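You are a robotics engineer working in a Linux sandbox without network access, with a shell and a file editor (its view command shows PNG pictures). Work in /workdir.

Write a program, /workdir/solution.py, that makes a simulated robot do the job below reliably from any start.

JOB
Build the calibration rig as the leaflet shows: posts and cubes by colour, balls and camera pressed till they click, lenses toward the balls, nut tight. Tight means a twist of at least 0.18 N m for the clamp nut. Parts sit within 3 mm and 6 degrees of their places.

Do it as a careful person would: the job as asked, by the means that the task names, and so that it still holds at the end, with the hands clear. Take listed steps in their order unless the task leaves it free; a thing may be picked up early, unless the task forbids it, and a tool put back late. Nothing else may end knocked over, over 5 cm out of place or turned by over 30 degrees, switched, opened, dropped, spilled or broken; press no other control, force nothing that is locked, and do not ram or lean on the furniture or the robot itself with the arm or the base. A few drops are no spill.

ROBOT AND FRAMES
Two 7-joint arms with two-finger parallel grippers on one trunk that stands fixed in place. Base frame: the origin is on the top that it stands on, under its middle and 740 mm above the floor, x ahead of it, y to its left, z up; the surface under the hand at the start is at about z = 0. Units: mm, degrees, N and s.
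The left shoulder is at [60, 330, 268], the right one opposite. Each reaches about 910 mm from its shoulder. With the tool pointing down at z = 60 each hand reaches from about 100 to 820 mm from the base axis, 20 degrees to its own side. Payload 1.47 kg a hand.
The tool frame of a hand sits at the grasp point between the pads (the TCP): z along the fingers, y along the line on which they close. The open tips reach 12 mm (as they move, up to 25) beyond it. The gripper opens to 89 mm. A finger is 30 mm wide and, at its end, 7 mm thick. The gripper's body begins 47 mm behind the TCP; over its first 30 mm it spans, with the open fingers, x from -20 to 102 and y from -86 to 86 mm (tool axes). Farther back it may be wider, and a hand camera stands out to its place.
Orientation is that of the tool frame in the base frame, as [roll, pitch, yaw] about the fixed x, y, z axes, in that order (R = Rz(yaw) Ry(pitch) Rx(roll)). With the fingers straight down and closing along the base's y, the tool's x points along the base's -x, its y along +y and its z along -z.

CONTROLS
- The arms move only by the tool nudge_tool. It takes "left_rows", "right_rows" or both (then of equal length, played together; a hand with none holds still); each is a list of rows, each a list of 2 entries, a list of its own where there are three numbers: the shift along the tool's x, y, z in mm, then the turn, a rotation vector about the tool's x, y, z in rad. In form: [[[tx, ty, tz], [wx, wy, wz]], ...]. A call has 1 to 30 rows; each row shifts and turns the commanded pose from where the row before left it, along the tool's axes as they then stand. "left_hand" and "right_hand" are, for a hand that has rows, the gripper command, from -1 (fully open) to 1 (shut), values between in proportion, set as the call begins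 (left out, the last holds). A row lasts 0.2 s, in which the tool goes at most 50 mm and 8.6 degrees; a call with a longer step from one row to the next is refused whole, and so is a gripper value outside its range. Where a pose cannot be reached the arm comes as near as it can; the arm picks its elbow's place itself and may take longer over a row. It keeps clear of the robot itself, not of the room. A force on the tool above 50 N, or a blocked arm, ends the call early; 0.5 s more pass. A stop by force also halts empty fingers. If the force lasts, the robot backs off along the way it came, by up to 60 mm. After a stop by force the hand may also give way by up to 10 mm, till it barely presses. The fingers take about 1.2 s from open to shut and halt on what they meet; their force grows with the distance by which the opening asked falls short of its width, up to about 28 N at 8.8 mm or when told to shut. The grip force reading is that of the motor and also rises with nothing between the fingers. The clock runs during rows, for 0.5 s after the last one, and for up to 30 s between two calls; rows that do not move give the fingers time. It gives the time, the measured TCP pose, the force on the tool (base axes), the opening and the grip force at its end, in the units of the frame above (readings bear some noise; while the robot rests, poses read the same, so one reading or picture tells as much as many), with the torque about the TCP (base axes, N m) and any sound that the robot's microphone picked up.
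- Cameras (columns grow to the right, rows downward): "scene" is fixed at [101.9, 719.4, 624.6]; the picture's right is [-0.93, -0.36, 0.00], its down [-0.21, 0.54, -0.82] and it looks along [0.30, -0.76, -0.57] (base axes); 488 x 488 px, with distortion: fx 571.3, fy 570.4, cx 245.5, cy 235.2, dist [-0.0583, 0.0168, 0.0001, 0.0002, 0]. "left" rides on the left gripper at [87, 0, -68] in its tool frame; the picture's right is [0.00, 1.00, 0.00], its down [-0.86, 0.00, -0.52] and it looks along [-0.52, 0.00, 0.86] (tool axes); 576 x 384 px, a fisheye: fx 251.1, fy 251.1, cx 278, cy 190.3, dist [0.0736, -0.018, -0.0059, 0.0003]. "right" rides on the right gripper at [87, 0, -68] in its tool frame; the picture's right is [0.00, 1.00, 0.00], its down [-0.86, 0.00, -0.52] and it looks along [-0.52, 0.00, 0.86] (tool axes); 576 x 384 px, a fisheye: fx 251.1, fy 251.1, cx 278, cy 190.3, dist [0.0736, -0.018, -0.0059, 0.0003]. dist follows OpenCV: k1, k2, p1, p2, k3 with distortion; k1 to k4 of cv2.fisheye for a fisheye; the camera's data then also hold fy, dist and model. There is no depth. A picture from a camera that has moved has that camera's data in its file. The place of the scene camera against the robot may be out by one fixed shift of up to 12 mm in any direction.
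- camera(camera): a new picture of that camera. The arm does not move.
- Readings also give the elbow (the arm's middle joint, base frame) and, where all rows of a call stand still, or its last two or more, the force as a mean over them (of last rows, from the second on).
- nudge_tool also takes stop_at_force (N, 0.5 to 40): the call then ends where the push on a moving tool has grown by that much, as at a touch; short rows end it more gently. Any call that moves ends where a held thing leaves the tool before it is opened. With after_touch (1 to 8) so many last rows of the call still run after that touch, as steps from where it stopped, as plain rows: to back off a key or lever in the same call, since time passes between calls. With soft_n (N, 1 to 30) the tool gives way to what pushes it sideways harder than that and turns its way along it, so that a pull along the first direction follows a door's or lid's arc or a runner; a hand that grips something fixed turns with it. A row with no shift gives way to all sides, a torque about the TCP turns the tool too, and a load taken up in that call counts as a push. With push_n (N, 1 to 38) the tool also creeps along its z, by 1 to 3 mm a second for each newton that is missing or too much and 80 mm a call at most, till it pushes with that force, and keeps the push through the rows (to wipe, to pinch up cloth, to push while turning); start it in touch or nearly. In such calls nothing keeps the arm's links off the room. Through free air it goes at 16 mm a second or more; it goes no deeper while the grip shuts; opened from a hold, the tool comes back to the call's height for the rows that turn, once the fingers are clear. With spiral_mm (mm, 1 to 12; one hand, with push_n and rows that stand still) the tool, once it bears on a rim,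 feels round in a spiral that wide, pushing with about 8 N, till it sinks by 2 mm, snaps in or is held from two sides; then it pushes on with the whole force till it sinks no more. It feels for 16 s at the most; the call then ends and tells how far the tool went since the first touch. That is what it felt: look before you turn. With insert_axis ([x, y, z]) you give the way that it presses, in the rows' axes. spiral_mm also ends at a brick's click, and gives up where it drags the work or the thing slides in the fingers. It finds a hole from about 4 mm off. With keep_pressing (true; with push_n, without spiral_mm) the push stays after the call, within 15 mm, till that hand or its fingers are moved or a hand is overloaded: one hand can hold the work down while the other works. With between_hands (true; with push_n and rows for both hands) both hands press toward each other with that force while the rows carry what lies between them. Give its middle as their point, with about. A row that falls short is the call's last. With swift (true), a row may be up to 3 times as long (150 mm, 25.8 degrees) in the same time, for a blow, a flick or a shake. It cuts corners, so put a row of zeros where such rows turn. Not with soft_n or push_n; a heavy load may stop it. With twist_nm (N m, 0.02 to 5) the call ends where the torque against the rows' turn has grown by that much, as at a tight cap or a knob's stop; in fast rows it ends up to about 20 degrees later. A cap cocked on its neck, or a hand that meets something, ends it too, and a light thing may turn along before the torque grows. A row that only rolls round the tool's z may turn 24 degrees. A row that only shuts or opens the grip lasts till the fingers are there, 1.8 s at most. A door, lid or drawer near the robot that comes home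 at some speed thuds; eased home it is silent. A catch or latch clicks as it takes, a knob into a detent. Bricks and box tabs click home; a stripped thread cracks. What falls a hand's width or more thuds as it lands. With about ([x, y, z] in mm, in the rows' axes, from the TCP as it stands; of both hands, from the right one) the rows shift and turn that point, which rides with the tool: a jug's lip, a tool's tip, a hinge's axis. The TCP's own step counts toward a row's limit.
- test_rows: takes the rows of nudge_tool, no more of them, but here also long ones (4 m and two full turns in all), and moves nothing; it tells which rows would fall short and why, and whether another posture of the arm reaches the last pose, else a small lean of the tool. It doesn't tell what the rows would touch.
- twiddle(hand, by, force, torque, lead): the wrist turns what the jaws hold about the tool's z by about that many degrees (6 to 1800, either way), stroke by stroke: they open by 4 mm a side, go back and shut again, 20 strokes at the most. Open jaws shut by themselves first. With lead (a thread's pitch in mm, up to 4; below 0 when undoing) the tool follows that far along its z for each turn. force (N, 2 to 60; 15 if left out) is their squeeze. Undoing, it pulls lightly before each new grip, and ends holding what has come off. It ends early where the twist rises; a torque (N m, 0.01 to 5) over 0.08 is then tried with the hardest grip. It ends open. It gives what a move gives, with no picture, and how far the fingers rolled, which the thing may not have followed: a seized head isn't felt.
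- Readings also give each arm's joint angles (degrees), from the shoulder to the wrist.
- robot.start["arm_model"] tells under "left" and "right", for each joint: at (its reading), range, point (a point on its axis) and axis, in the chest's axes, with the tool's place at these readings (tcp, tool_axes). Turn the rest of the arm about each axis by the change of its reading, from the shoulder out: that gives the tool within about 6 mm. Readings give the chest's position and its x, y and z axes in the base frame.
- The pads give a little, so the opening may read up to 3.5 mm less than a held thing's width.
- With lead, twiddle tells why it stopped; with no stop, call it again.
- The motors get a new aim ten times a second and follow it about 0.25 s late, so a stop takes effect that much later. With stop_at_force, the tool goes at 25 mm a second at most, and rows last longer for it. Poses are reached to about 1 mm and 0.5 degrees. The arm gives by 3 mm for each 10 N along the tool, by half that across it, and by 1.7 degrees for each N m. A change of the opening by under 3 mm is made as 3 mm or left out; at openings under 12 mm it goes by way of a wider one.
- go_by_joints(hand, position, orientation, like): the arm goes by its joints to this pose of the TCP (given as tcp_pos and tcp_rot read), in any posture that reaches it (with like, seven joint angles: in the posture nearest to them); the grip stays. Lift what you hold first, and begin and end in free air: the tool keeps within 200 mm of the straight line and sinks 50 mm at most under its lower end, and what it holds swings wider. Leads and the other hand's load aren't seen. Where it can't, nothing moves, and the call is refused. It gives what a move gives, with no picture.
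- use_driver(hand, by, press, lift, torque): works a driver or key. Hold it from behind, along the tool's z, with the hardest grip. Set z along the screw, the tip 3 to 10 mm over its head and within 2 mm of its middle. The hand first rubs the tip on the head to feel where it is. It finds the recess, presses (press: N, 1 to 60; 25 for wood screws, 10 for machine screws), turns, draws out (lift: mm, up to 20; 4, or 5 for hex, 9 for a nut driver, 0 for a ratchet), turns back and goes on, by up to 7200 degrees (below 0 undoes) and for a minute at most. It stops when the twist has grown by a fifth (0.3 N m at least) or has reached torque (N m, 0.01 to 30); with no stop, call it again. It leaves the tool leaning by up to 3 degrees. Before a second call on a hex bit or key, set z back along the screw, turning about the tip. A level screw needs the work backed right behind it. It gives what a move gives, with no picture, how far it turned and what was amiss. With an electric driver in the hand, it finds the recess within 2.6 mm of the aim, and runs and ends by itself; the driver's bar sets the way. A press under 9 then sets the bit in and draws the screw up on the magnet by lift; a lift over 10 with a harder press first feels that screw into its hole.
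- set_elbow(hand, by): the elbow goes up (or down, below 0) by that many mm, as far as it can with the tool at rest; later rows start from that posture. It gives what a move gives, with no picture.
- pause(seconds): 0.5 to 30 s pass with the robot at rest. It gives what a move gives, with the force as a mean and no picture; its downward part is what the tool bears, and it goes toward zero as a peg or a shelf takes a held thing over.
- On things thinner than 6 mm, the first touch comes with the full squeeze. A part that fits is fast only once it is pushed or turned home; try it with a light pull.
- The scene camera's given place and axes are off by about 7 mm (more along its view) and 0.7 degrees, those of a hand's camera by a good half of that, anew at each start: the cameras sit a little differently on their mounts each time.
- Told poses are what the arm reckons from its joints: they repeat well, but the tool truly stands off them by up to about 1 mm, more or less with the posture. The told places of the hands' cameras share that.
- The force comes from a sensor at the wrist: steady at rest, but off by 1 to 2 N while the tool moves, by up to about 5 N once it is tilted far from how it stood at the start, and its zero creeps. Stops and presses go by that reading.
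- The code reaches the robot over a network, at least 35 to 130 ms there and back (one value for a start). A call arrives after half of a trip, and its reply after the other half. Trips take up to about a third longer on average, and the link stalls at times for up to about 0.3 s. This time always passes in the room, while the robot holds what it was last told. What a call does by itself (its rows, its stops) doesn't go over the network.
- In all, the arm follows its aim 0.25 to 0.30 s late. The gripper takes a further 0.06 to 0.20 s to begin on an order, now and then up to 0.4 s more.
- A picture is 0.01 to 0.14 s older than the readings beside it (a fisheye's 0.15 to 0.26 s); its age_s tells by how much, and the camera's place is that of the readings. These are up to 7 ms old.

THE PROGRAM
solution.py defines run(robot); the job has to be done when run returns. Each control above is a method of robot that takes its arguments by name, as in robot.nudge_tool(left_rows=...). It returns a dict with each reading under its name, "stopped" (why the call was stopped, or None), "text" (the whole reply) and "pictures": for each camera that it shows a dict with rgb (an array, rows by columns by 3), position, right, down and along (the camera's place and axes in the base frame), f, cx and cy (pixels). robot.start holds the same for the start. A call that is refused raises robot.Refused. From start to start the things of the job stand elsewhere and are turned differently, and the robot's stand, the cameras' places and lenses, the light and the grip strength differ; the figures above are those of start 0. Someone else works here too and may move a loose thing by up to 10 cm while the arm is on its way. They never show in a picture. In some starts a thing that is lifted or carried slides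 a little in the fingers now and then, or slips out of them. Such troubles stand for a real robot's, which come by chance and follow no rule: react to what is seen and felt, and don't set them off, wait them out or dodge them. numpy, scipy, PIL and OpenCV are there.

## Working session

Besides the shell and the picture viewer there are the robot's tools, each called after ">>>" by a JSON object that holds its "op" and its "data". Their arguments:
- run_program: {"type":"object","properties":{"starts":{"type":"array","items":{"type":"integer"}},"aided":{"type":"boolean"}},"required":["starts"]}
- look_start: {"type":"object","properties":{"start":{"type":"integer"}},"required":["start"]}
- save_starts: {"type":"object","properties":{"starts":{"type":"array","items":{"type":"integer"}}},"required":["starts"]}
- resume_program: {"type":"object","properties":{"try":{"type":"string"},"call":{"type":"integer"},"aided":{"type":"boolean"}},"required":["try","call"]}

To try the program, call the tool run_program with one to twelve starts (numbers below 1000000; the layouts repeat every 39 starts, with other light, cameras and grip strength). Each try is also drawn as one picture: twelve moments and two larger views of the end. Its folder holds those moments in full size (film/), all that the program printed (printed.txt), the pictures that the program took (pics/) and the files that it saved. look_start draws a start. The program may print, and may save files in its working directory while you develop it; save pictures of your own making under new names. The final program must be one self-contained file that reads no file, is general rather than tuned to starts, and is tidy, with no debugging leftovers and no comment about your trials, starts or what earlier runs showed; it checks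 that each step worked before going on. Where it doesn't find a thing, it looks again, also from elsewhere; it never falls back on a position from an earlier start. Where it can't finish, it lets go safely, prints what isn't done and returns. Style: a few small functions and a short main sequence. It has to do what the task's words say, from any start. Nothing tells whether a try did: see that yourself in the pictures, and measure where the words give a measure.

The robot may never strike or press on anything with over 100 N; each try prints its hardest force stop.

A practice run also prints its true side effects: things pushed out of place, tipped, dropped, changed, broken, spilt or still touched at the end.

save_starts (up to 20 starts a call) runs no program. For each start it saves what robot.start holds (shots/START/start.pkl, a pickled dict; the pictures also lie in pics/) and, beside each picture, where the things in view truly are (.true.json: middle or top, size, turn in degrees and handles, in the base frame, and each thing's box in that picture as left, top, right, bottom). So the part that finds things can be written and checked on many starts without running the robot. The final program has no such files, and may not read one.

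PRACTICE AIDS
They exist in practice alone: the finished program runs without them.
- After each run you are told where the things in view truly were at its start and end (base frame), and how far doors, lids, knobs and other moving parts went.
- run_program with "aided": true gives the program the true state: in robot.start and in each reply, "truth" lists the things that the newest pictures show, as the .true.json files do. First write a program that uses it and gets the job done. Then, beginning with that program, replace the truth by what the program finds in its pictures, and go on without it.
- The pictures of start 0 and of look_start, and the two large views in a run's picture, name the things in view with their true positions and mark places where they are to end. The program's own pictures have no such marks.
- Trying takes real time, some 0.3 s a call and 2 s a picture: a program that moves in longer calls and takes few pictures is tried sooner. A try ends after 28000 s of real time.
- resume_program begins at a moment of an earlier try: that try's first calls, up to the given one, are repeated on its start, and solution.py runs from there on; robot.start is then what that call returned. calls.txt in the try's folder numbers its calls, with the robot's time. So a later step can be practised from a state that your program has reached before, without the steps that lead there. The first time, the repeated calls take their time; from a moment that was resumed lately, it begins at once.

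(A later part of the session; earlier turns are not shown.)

View /workdir/tmp/a.png

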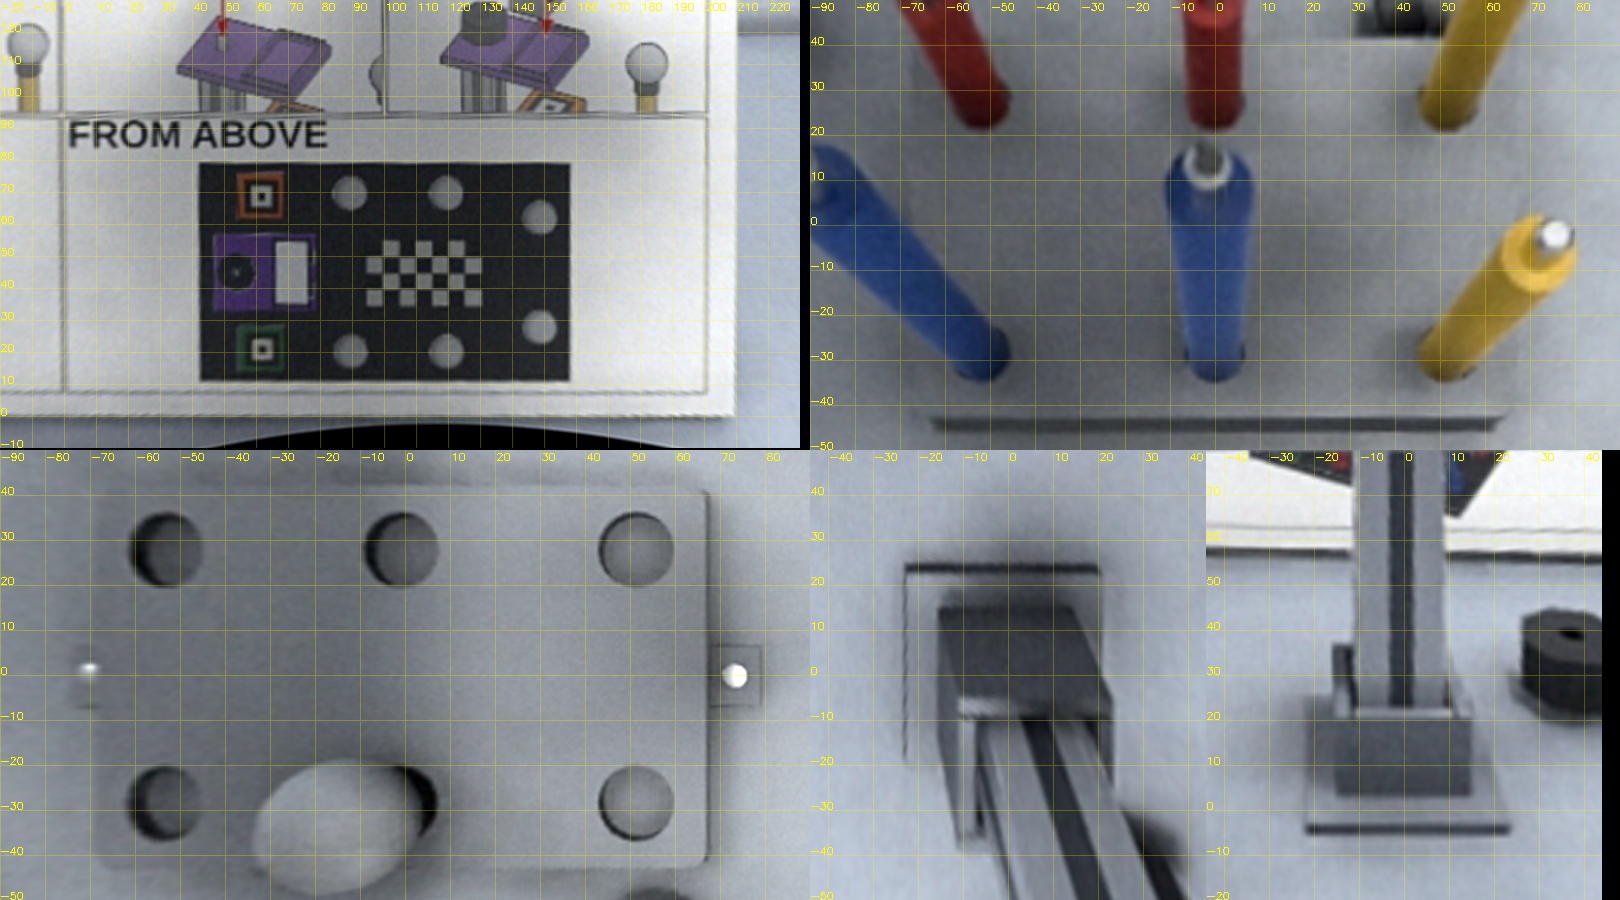

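```bash
cd /workdir && ls && cat lib0.py && cat e4lib.py
```

```text
cal0.pkl
e1.py
e2.py
e3.py
e4.py
e4lib.py
e5.py
e6.py
lg.sh
lib0.py
m1.py
meas.py
mont.py
pics
runs
shots
solution.py
start0
tmp
tr.py
v.py
import pickle
import numpy as np, cv2
from scipy.spatial.transform import Rotation as Rot

def rays(pic, uv):
    uv=np.asarray(uv,float).reshape(-1,1,2)
    K=np.array([[pic['f'],0,pic['cx']],[0,pic['fy'],pic['cy']],[0,0,1]])
    D=np.asarray(pic['dist'],float)
    n=(cv2.fisheye.undistortPoints(uv,K,D) if pic['model']=='fisheye' else cv2.undistortPoints(uv,K,D)).reshape(-1,2)
    d=n[:,:1]*np.asarray(pic['right'])+n[:,1:]*np.asarray(pic['down'])+np.asarray(pic['along'])
    return d/np.linalg.norm(d,axis=1,keepdims=True)
def on_plane(pic,uv,z):
    d=rays(pic,uv);o=np.asarray(pic['position'])
    return o+d*((z-o[2])/d[:,2:])
def project(pic,P):
    P=np.asarray(P,float)
    q=(P-np.asarray(pic['position']))@np.array([pic['right'],pic['down'],pic['along']]).T
    k=pic['dist']
    if pic['model']=='fisheye':
        r=np.hypot(q[...,0],q[...,1])+1e-9; t=np.arctan2(r,q[...,2]); t2=t*t
        s=t*(1+t2*(k[0]+t2*(k[1]+t2*(k[2]+t2*k[3]))))/r
        return np.stack([pic['cx']+pic['f']*s*q[...,0],pic['cy']+pic['fy']*s*q[...,1]],-1)
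    x=q[...,0]/q[...,2];y=q[...,1]/q[...,2];r2=x*x+y*y;s=1+r2*(k[0]+r2*(k[1]+r2*k[4]))
    return np.stack([pic['cx']+pic['f']*(x*s+2*k[2]*x*y+k[3]*(r2+2*x*x)),pic['cy']+pic['fy']*(y*s+k[2]*(r2+2*y*y)+2*k[3]*x*y)],-1)
def triang(obs):
    A=np.zeros((3,3));b=np.zeros(3)
    for pic,uv in obs:
        d=rays(pic,uv)[0];M=np.eye(3)-np.outer(d,d);A+=M;b+=M@np.asarray(pic['position'])
    return np.linalg.solve(A,b)
def Rz(a): return Rot.from_euler('z',a,degrees=True).as_matrix()
def Ry(a): return Rot.from_euler('y',a,degrees=True).as_matrix()
def Rx(a): return Rot.from_euler('x',a,degrees=True).as_matrix()
DOWN=np.diag([-1.,1,-1])
def down(yaw=0,pitch=0): return Rz(yaw)@DOWN@Ry(pitch)

class Bot:
    def __init__(s,robot): s.r=robot; s.last=robot.start; s.n=0
    def pose(s,h): return np.array(s.last[h+'_tcp_pos']),Rot.from_euler('xyz',s.last[h+'_tcp_rot'],degrees=True).as_matrix()
    def call(s,name,**kw):
        s.last=getattr(s.r,name)(**kw); return s.last
    def show(s,h,tag=''):
        l=s.last
        print(tag,'t',l['time'],l[h+'_tcp_pos'],l[h+'_tcp_rot'],'F',l[h+'_contact_force'],'M',l[h+'_moment'],'w',l[h+'_width'],'g',l[h+'_grasp_force'],'stop',l['stopped'],
              '|',' / '.join(x for x in l['text'].split('\n') if not x.startswith(('time','left_','right_','chest','left joints','right joints','stopped in'))))
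    def rows(s,h,p,R,step=45,turn=8):
        p0,R0=s.pose(h)
        if R is None: R=R0
        w=Rot.from_matrix(R0.T@R).as_rotvec(); d=np.asarray(p,float)-p0
        n=int(max(1,np.ceil(np.linalg.norm(d)/step),np.ceil(np.degrees(np.linalg.norm(w))/turn)))
        return [[((R0@Rot.from_rotvec(w*i/n).as_matrix()).T@d/n).tolist(),(w/n).tolist()] for i in range(n)]
    def move(s,h,p,R=None,step=45,turn=8,width=None,**kw):
        rows=s.rows(h,p,R,step,turn)
        if width is not None: kw[h+'_hand']=float(np.clip(1-2*width/89,-1,1))
        for i in range(0,len(rows),30):
            s.call('nudge_tool',**{h+'_rows':rows[i:i+30]},**kw)
            if s.last['stopped']: break
        s.show(h,'move '+str(np.round(p,1)))
        return s.last
    def grip(s,h,width,n=1):
        s.call('nudge_tool',**{h+'_rows':[[[0,0,0],[0,0,0]]]*n,h+'_hand':float(np.clip(1-2*width/89,-1,1))}); s.show(h,'grip %s'%width)
    def pic(s,cam,name=None):
        r=s.r.camera(camera=cam); p=r['pictures'][cam]
        p=dict(p); p['reading']={k:v for k,v in r.items() if k!='pictures'}
        pickle.dump(p,open('%s.pkl'%(name or 'p%02d'%s.n),'wb')); s.n+=1
        return p

_log=open('log.txt','w',buffering=1) if __name__!='meas' and __name__!='__main__' else None
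if _log:
    import builtins
    def print(*a,**k): builtins.print(*a,**k,file=_log)
def shot(b,h,cam=None):
    b.call('pause',seconds=0.5); b.pic(cam or h); pickle.dump({k:v for k,v in b.last.items() if k!='pictures'},open('r%02d.pkl'%(b.n-1),'wb'))
BY=-16.4
def B(x,y,z): return Rz(BY)@[x,y,z]+[300.42,-13.15,0]
STILL=[[0,0,0],[0,0,0]]
def fine(b,h,p,R,**k):
    b.move(h,p,R,**k); b.move(h,p,R)
def pick(b,h,p,R,w,top=200):
    b.move(h,[p[0],p[1],top],R,width=w)
    b.move(h,np.array(p)+[0,0,30],R); b.move(h,p,R,stop_at_force=8); b.grip(h,0); shot(b,h)
    q,Q=b.pose(h)
    b.move(h,q+[0,0,40],R,step=10); b.move(h,[p[0],p[1],top],R)
    return Q.T@(q-p)
def insert(b,h,p,R,depth,off=np.zeros(3),top=200,push=12,spiral=4,w=40):
    p=np.array(p)+R@off
    b.move(h,[p[0],p[1],top],R)
    fine(b,h,p+[0,0,depth+3],R); shot(b,h)
    b.call('nudge_tool',**{h+'_rows':[STILL]*5},push_n=push,spiral_mm=spiral,insert_axis=(R.T@[0,0,-1]).tolist()); b.show(h,'SPIRAL to %s'%p.round(1))
    shot(b,h);b.show(h,'after')
    if w:
        b.grip(h,w); b.move(h,[p[0],p[1],top],R)
SH={'left':np.array([60,330,268.]),'right':np.array([60,-330,268.])}
def azim(h,p): return np.degrees(np.arctan2(p[1]-SH[h][1],p[0]-SH[h][0]))
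def split(h,p,R):
    ax=np.cross([0,0,-1],R[:,2]);s=np.linalg.norm(ax);sw=ax/max(s,1e-9)*np.arctan2(s,-R[2,2])
    Y=Rot.from_rotvec(-sw).as_matrix()@R@DOWN;a=azim(h,p)
    return sw,(np.degrees(np.arctan2(Y[1,0],Y[0,0]))-a)%360+a
def travel(b,h,p,R,width=None):
    p0,R0=b.pose(h);p=np.array(p,float);s0,y0=split(h,p0,R0);s1,y1=split(h,p,R)
    n=int(1+max(np.linalg.norm(p-p0)/45,(abs(y1-y0)+np.degrees(np.linalg.norm(s1-s0)))/8))
    Rs=[Rot.from_rotvec(s0+(s1-s0)*t).as_matrix()@down(y0+(y1-y0)*t) for t in np.linspace(0,1,n+1)]
    rows=[[(A.T@(p-p0)/n).tolist(),Rot.from_matrix(A.T@C).as_rotvec().tolist()] for A,C in zip(Rs,Rs[1:])]
    kw={} if width is None else {h+'_hand':1-2*width/89}
    for i in range(0,n,30): b.call('nudge_tool',**{h+'_rows':rows[i:i+30]},**kw)
    b.show(h,'travel %s'%b.last[h+'_joint angles'])
    assert np.linalg.norm(b.pose(h)[0]-p)<8
def pick(b,h,p,R,w,top=200):
    travel(b,h,[p[0],p[1],top],R,width=w)
    b.move(h,np.array(p)+[0,0,30],R); b.move(h,p,R,stop_at_force=8); b.grip(h,0); shot(b,h)
    q,Q=b.pose(h)
    b.move(h,q+[0,0,40],R,step=10); b.move(h,[p[0],p[1],top],R)
    return Q.T@(q-p)*[1,0,1]
def insert(b,h,p,R,depth,off=np.zeros(3),top=200,push=10,spiral=3,w=40,err=[0,0,0],click=0):
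    p=np.array(p)+R@off+err
    travel(b,h,[p[0],p[1],top],R)
    fine(b,h,p+[0,0,depth+4],R); shot(b,h)
    b.move(h,p-[0,0,3],R,stop_at_force=4,step=3); left=b.pose(h)[0][2]-p[2]; b.show(h,'TOUCH left %.1f'%left)
    ax=(R.T@[0,0,-1]).tolist()
    if left>depth-2:
        b.call('nudge_tool',**{h+'_rows':[STILL]*2},push_n=push,spiral_mm=spiral,insert_axis=ax); b.show(h,'SPIRAL left %.1f'%(b.pose(h)[0][2]-p[2]))
    if click:
        for k in range(3):
            b.call('nudge_tool',**{h+'_rows':[[list(ax),[0,0,0]]]*2}); b.show(h,'PUSH left %.1f'%(b.pose(h)[0][2]-p[2]))
            if 'heard' in b.last['text'] or b.last[h+'_contact_force'][2]>35: break
        print('KEYS',[k for k in b.last if not k.startswith(('left','right'))])
    shot(b,h)
    if w:
        b.grip(h,w); b.move(h,[p[0],p[1],top],R)
```

```bash
cd /workdir && cat tr.py mont.py meas.py lg.sh v.py; cat e5.py; ls runs; ls shots/0 shots/0/pics
```

```text
import json,glob
def truth(s):
    out={}
    for f in glob.glob(f'shots/{s}/pics/*.true.json'):
        for t in json.load(open(f))['things']:
            out[(t['name'],tuple(t.get('centre',t.get('top',[]))))]=t
    return list(out.values())
if __name__=='__main__':
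    import collections
    by=collections.defaultdict(list)
    for s in range(40):
        for t in truth(s): by[t['name']].append((s,t))
    for n,l in by.items():
        print(n,len(l),l[0][1]['size'],set(k for _,t in l for k in t))
        if 'post' in n and n!='red post': continue
        print('  ','; '.join(f"{s}:{[int(v) for v in t['centre']]} {t['yaw']:.0f} {t['tilt']}".replace(', ',',') for s,t in l))
import sys,cv2,numpy as np
def mont(files,out,cols=3,scale=1):
    ims=[cv2.imread(f) if isinstance(f,str) else f for f in files]
    ims=[cv2.resize(i,None,fx=scale,fy=scale,interpolation=cv2.INTER_CUBIC if scale>1 else cv2.INTER_AREA) for i in ims]
    h=max(i.shape[0] for i in ims);w=max(i.shape[1] for i in ims)
    rows=(len(ims)+cols-1)//cols
    M=np.zeros((rows*h,cols*w,3),np.uint8)
    for k,i in enumerate(ims):
        M[k//cols*h:k//cols*h+i.shape[0],k%cols*w:k%cols*w+i.shape[1]]=i
    cv2.imwrite(out,M)
if __name__=='__main__':
    mont(sys.argv[4:],sys.argv[1],int(sys.argv[2]),float(sys.argv[3]))
exec(open('/workdir/lib0.py').read())
from scipy.optimize import least_squares
from scipy.ndimage import map_coordinates, gaussian_filter1d
from mont import mont
np.set_printoptions(precision=2,suppress=True,linewidth=150)
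def corr(p,c):
    A=np.array([p['right'],p['down'],p['along']]).T
    B=A@Rot.from_rotvec(np.radians(c[3:6])).as_matrix()
    q=dict(p);q['position']=p['position']+A@c[:3];q['right'],q['down'],q['along']=B.T
    if len(c)>6: q['f']=p['f']+c[6];q['fy']=p['fy']+c[6];q['cx']=p['cx']+c[7];q['cy']=p['cy']+c[8]
    return q
def rectv(p,o,R,xr,yr,s=4):
    X,Y=np.meshgrid(np.arange(xr[0],xr[1],1/s),np.arange(yr[1],yr[0],-1/s))
    W=np.stack([X,Y,0*X],-1)@R.T+o
    uv=project(p,W).astype(np.float32)
    return cv2.remap(np.ascontiguousarray(p['rgb'][...,::-1]),uv[...,0],uv[...,1],cv2.INTER_CUBIC),W
def grid(im,xr,yr,s,step=10,gain=1.3):
    im=np.clip(im*gain,0,255).astype(np.uint8);o=im.copy()
    for x in range(int(np.ceil(xr[0]/step))*step,int(xr[1]),step):
        u=int(round((x-xr[0])*s));cv2.line(o,(u,0),(u,im.shape[0]),(0,255,255),1)
    for y in range(int(np.ceil(yr[0]/step))*step,int(yr[1]),step):
        v=int(round((yr[1]-y)*s));cv2.line(o,(0,v),(im.shape[1],v),(0,255,255),1)
    im=cv2.addWeighted(im,.75,o,.25,0)
    for x in range(int(np.ceil(xr[0]/step))*step,int(xr[1]),step): cv2.putText(im,str(x),(int((x-xr[0])*s)+1,10),0,.35,(0,255,255))
    for y in range(int(np.ceil(yr[0]/step))*step,int(yr[1]),step): cv2.putText(im,str(y),(0,int((yr[1]-y)*s)-1),0,.35,(0,255,255))
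    return im
_x=pickle.load(open('/workdir/cal0.pkl','rb'))
def L(run,i,h='l'): return corr(pickle.load(open(f'/workdir/runs/{run:03d}_start0/p{i:02d}.pkl','rb')),_x[5:11] if h=='l' else _x[11:])
def V(p,o,R,xr,yr,s,st=5,g=1.5): return grid(rectv(p,np.array(o,float),R,xr,yr,s)[0],xr,yr,s,st,float(g))
D=$(ls -d runs/* | tail -1); grep -E "$1" $D/log.txt | sed -E 's/the commanded pose now.*got//; s/the force on the tool changed by as much as was asked/FORCE/; s/stop None//; s/stopped in row//' | cut -c1-${2:-230} | head -${3:-40}
from meas import *
import glob,sys
D=sorted(glob.glob('runs/*'))[-1] if sys.argv[1]=='-' else glob.glob('runs/'+sys.argv[1]+'*')[0]
P=[pickle.load(open(f,'rb')) for f in sorted(glob.glob(D+'/p*.pkl'))]
idx=[int(a) for a in sys.argv[2:]] or range(len(P))
def im(p): return np.ascontiguousarray(np.clip((p['rgb'][::-1,::-1,::-1]/255)**.7*280,0,255).astype(np.uint8))
mont([im(P[i])[20:280,165:425] for i in idx],'tmp/a.png',5,1.3)
def run(robot):
    b=Bot(robot); h='left'
    travel(b,h,[300,150,220],down(90))
    R=down(66,-25)
    p=np.array([127,208.5,11])+Rz(-114)@[-9,-1,0]-R@[5,0,15]
    o=pick(b,h,p,R,78)
    R=down(180+BY,-25)
    insert(b,h,B(-96,0,125)-R@[5,0,15],R,16,o,w=75)
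    travel(b,h,[400,100,220],down(90))
    o=pick(b,h,[485.4,121.3,30.5],down(74.5+90),42)
    travel(b,h,[400,100,200],down(90))
    insert(b,h,B(-108,0,158.5),down(120),10,o,w=0,push=6)
    for k in range(4):
        b.call('twiddle',hand=h,by=1800,lead=1,torque=0.25,force=15); b.show(h,'TWIDDLE'); shot(b,h)
        if 'twist' in b.last['text']: break
    b.move(h,b.pose(h)[0]+[0,0,60],width=60);shot(b,h)
    p=np.array([437,337,32])+Rz(-121)@[-2,-.7,0]
    travel(b,h,[400,100,220],down(90))
    o=pick(b,h,p,down(59),70)
    travel(b,h,[400,100,220],down(90))
    insert(b,h,B(-68,0,160),down(180+BY),4,o,w=70,click=1);shot(b,h)
002_start1
004_start0
005_start0
006_start0
007_start0
008_start0
009_start0
010_start0
011_start0
012_start0
shots/0:
pics
start.pkl

shots/0/pics:
000_left.json
000_left.png
000_left.true.json
000_right.json
000_right.png
000_right.true.json
000_scene.json
000_scene.png
000_scene.true.json
```

```bash
cd /workdir && python mont.py tmp/a.png 3 1 start0/pics/000_scene.png start0/pics/000_left.png start0/pics/000_right.png shots/5/pics/000_scene.png shots/5/pics/000_left.png shots/5/pics/000_right.png shots/17/pics/000_scene.png shots/17/pics/000_left.png shots/17/pics/000_right.png; python tr.py | cut -c1-1500
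```

```text
rig base 40 [270.0, 160.0, 34.0] {'box', 'name', 'tilt', 'foot_top_z', 'centre', 'yaw', 'size'}
   0:[300,-13,17] -16 0; 1:[408,76,17] -84 0; 2:[398,86,17] 98 0; 3:[455,-55,17] -89 0; 4:[291,72,17] -180 0; 5:[262,9,17] 173 0; 6:[268,28,17] 32 0; 7:[332,-14,17] 164 0; 8:[358,227,17] -97 0; 9:[424,27,17] 4 0; 10:[387,132,17] -88 0; 11:[462,-91,17] -93 0; 12:[325,20,17] -90 0; 13:[332,50,17] -154 0; 14:[283,115,17] 5 0; 15:[378,-30,17] -89 0; 16:[396,16,17] -172 0; 17:[398,-66,17] -68 0; 18:[461,38,17] -85 0; 19:[247,95,17] 27 0; 20:[339,62,17] -89 0; 21:[375,20,17] -90 0; 22:[271,-123,17] -4 0; 23:[187,-29,17] -91 0; 24:[277,-141,17] 0 0; 25:[331,173,17] 39 0; 26:[393,-35,17] -82 0; 27:[234,63,17] 81 0; 28:[319,80,17] 155 0; 29:[346,103,17] 23 0; 30:[363,49,17] -81 0; 31:[357,-44,17] 154 0; 32:[314,9,17] -30 0; 33:[284,124,17] -84 0; 34:[336,87,17] 165 0; 35:[237,-62,17] -1 0; 36:[325,-60,17] 6 0; 37:[400,-18,17] -178 0; 38:[404,-43,17] -177 0; 39:[300,-13,17] -16 0
red post 80 [12.0, 12.0, 52.0] {'box', 'name', 'tilt', 'foot_top_z', 'centre', 'yaw', 'size'}
   0:[392,-342,29] -90 0; 0:[392,-290,29] -90 0; 1:[392,-242,29] -90 0; 1:[392,-190,29] -90 0; 2:[392,-242,29] -90 0; 2:[392,-190,29] -90 0; 3:[392,-342,29] -90 0; 3:[392,-290,29] -90 0; 4:[292,-242,29] -90 0; 4:[292,-190,29] -90 0; 5:[392,-242,29] -90 0; 5:[392,-190,29] -90 0; 6:[392,-292,29] -90 0; 6:[392,-240,29] -90 0; 7:[342,-342,29] -90 0; 7:[342,-290,29] -90 0; 8:[342,-92,29] -90 0; 8:[342,-40,29] -90 0; 9:[392,-292,29] -90 0; 9:[392,-240,29] -90 0; 10:[392,-192,29] -90 0; 10:[392,-140,29] -90 0; 11:[392,-392,29] -90 0; 11:[392,-340,29] -90 0; 12:[342,-292,29] -90 0; 12:[342,-240,29] -90 0; 13:[392,-242,29] -90 0; 13:[392,-190,29] -90 0; 14:[292,-242,29] -90 0; 14:[292,-190,29] -90 0; 15:[392,-342,29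] -90 0; 15:[392,-290,29] -90 0; 16:[392,-242,29] -90 0; 16:[392,-190,29] -90 0; 17:[590,-318,29] -45 0; 17:[553,-281,29] -45 0; 18:[392,-242,29] -90 0; 18:[392,-190,29] -90 0; 19:[342,-192,29] -90 0; 19:[342,-140,29] -90 0; 20:[392,-242,29] -90 0; 20:[392,-190,29] -90 0; 21:[392,-292,29] -90 0; 21:[392,-240,29] -90 0; 22:[342,-392,29] -90 0; 22:[342,-340,29] -90 0; 23:[392,-342,29] -90 0; 23:[392,-290,29] -90 0; 24:[392,-442,29] -90 0; 24:[392,-390,29] -90 0; 25:[392,-142,29] -90 0; 25:[392,-90,29] -90 0; 26:[392,-342,29] -90 0; 26:[392,-290,29] -90 0; 27:[392,-242,29] -90 0; 27:[392,-190,29] -90 0; 28:[342,-242,29] -90 0; 28:[342,-190,29] -90 0; 29:[392,-192,29] -90 0; 29:[392,-140,29] -90 0; 30:[392,-242,29] -90 0; 30:[392,-190,29] -90 0; 31:[392,-342,29] -90 0; 31:[392,
yellow post 80 [12.0, 12.0, 72.0] {'box', 'name', 'tilt', 'foot_top_z', 'centre', 'yaw', 'size'}
blue post 80 [12.0, 12.0, 92.0] {'box', 'name', 'tilt', 'foot_top_z', 'centre', 'yaw', 'size'}
green tag cube 38 [34.0, 34.0, 34.0] {'box', 'name', 'tilt', 'foot_top_z', 'centre', 'yaw', 'size'}
   0:[274,199,17] -115 0; 1:[303,277,17] 25 0; 2:[266,100,17] -1 0; 3:[246,176,17] -88 0; 4:[133,233,17] -111 0; 5:[285,222,17] -43 0; 6:[187,261,17] -125 0; 7:[125,54,17] 22 0; 8:[189,356,17] -42 0; 9:[269,230,17] -80 0; 10:[240,96,17] -167 0; 11:[268,77,17] 0 0; 12:[163,127,17] 37 0; 13:[239,273,17] 179 0; 14:[36,152,17] 54 0; 15:[192,198,17] 147 0; 16:[268,249,17] 96 0; 17:[168,-151,17] 26 0; 18:[304,131,17] -59 0; 19:[259,319,17] -74 0; 20:[205,220,17] -71 0; 21:[240,57,17] -150 0; 22:[330,5,17] -96 0; 23:[348,169,17] 158 0; 24:[160,25,17] -53 0; 25:[226,398,17] -73 0; 27:[375,169,17] 101 0; 28:[186,315,17] -124 0; 29:[167,307,17] -170 0; 30:[166,270,17] -15 0; 31:[272,125,17] -92 0; 32:[180,196,17] 11 0; 33:[68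,119,17] -137 0; 34:[307,256,17] -152 0; 35:[276,145,17] -114 0; 37:[204,144,17] -100 0; 38:[254,94,17] -151 0; 39:[274,199,17] -115 0
orange tag cube 40 [34.0, 34.0, 34.0] {'box', 'name', 'tilt', 'foot_top_z', 'centre', 'yaw', 'size'}
   0:[396,254,17] -39 0; 1:[188,262,17] 9 0; 2:[234,397,17] -48 0; 3:[327,286,17] 168 0; 4:[195,302,17] -107 0; 5:[239,315,17] 95 0; 6:[249,226,17] 87 0; 7:[109,188,17] -119 0; 8:[120,582,17] -28 0; 9:[201,302,17] -33 0; 10:[169,244,17] 119 0; 11:[348,295,17] 22 0; 12:[254,259,17] 1 0; 13:[395,312,17] -174 0; 14:[275,410,17] -96 0; 15:[191,289,17] -114 0; 16:[373,342,17] -41 0; 17:[41,-121,17] -65 0; 18:[152,246,17] 93 0; 19:[186,278,17] 71 0; 20:[272,372,17] 58 0; 21:[263,217,17] 75 0; 22:[129,184,17] -28 0; 23:[216,233,17] 111 0; 24:[236,130,17] -66 0; 25:[120,458,17] -155 0; 26:[168,202,17] 79 0; 27:[217,350,17] 3 0; 28:[302,333,17] -12 0; 29:[284,303,17] 164 0; 30:[330,325,17] 42 0; 31:[151,249,17] 170 0; 32:[186,309,17] -161 0; 33:[189,308,17] -133 0; 34:[137,218,17] 108 0; 35:[79,204,17] -167 0; 36:[179,270,17] -78 0; 37:[207,318,17] -18 0; 38:[298,221,17] -45 0; 39:[396,254,17] -39 0
camera mast 40 [20.0, 20.0, 126.0] {'box', 'name', 'tilt', 'foot_top_z', 'centre', 'yaw', 'size'}
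   0:[460,170,66] -90 0; 1:[460,270,66] -90 0; 2:[460,270,66] -90 0; 3:[460,170,66] -90 0; 4:[360,270,66] -90 0; 5:[460,270,66] -90 0; 6:[460,220,66] -90 0; 7:[410,170,66] -90 0; 8:[410,420,66] -90 0; 9:[460,220,66] -90 0; 10:[460,320,66] -90 0; 11:[460,120,66] -90 0; 12:[410,220,66] -90 0; 13:[460,270,66] -90 0; 14:[360,270,66] -90 0; 15:[460,170,66] -90 0; 16:[460,270,66] -90 0; 17:[276,92,66] -45 0; 18:[460,270,66] -90 0; 19:[410,320,66] -90 0; 20:[460,270,66] -90 0; 21:[460,220,66] -90 0; 22:[410,120,66] -90 0; 23:[460,170,66] -90 0; 24:[460,70,66] -90 0; 25:[460,370,66] -90 0; 26:[460,170,66] -90 0; 27:[460,270,66] -90 0; 28:[410,270,66] -90 0; 29:[460,320,66] -90 0; 30:[460,270,66] -90 0; 31:[460,170,66] -90 0; 32:[460,220,66] -90 0; 33:[360,320,66] -90 0; 34:[460,320,66] -90 0; 35:[410,120,66] -90 0; 36:[410,220,66] -90 0; 37:[460,170,66] -90 0; 38:[460,170,66] -90 0; 39:[460,170,66] -90 0
camera bracket 40 [74.0, 56.0, 18.0] {'box', 'name', 'tilt', 'foot_top_z', 'centre', 'yaw', 'size'}
   0:[127,208,9] -114 0; 1:[210,152,9] 70 0; 2:[331,350,9] 133 0; 3:[172,30,9] 125 0; 4:[297,380,9] 160 0; 5:[519,470,9] -10 0; 6:[402,311,9] -26 0; 7:[364,248,9] 117 0; 8:[340,556,9] -124 0; 9:[184,142,9] -89 0; 10:[383,434,9] 65 0; 11:[133,7,9] 39 0; 12:[353,317,9] 19 0; 13:[558,388,9] -68 0; 14:[112,447,9] -71 0; 15:[210,-59,9] 116 0; 16:[485,372,9] -159 0; 17:[123,35,9] -124 0; 18:[332,341,9] 9 0; 19:[385,423,9] 4 0; 20:[486,23,9] -105 0; 21:[538,215,9] 104 0; 22:[387,200,9] 133 0; 23:[388,-44,9] 135 0; 24:[445,223,9] 71 0; 25:[331,590,9] -86 0; 26:[353,252,9] 84 0; 27:[452,67,9] -82 0; 28:[482,283,9] 99 0; 29:[512,434,9] 136 0; 30:[201,93,9] -39 0; 31:[448,272,9] 60 0; 32:[354,390,9] 101 0; 33:[491,385,9] 5 0; 34:[320,465,9] 153 0; 35:[487,244,9] 10 0; 36:[416,123,9] 144 0; 37:[408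,255,9] -131 0; 38:[596,305,9] 37 0; 39:[127,208,9] -114 0
marker ball 200 [25.0, 24.0, 32.0] {'box', 'name', 'tilt', 'foot_top_z', 'centre', 'yaw', 'size'}
   0:[186,-163,11] 66 77; 0:[177,-215,11] 77 77; 0:[216,-321,11] 2 77; 0:[362,-236,11] -21 76; 0:[328,-290,19] -90 0; 1:[272,-138,19] -90 0; 1:[172,-162,11] 59 77; 1:[169,-230,11] -95 77; 1:[443,-98,11] -86 77; 1:[363,-175,11] -46 76; 2:[180,-71,11] -55 77; 2:[115,-124,11] -177 77; 2:[272,-342,11] 119 77; 2:[246,-43,11] -97 77; 2:[328,-190,19] -90 0; 3:[150,-260,11] -127 77; 3:[272,-290,19] -90 0; 3:[180,-321,11] -14 77; 3:[328,-238,19] -90 0; 3:[353,-324,13] 85 102; 4:[74,-57,11] -90 77; 4:[103,-225,11] -67 77; 4:[47,-143,11] -95 77; 4:[228,-138,19] -90 0; 4:[254,-185,12] 89 101; 5:[185,-134,11] 93 77; 5:[168,-210,11] 93 77; 5:[252,-342,11] -123 77; 5:[328,-138,19] -90 0; 5:[328,-190,19] -90 0; 6:[185,-179,11] -1 77; 6:[166,-242,11] 72 77; 6:[323,-356,11] 3 77; 6:[282,-146,11] 94 77; 6:[328,-240,19] -90 0; 7:[214,-177,11] 23 77; 7:[222,-290,19] -90 0; 7:[115,-224,11] 42 77; 7:[278,-238,19] -90 0; 7:[278,-290,19] -90 0; 8:[132,190,11] -102 77; 8:[4,97,11] -67 77; 8:[118,-153,11] 107 77; 8:[223,154,11] -139 77; 8:[278,-40,19] -90 0; 9:[154,-59,11] -145 77; 9:[272,-240,19] -90 0; 9:[158,-208,11] 134 77; 9:[326,-111,11] -172 77; 9:[328,-240,19] -90 0; 10:[143,-71,11] -121 77; 10:[230,-53,11] -69 77; 10:[162,-185,11] -7 77; 10:[254,-1,11] -144 77; 10:[328,-140,19] -90 0; 11:[246,-99,11] -26 77; 11:[272,-340,19] -90 0; 11:[216,-441,11] 101 77; 11:[323,-216,11] 38 77; 11:[328,-340,19] -90 0; 12:[189,-110,11] -173 77; 12:[89,-101,11] 39 77; 12:[107,-245,11] 139 77; 12:[165,-24,11] -
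clamp nut 1 [29.0, 29.0, 17.0] {'box', 'name', 'tilt', 'foot_top_z', 'centre', 'yaw', 'size'}
   36:[331,140,9] -145 0
stereo camera 1 [28.0, 46.0, 30.0] {'box', 'name', 'tilt', 'foot_top_z', 'centre', 'yaw', 'size'}
   36:[270,287,15] 23 0
```

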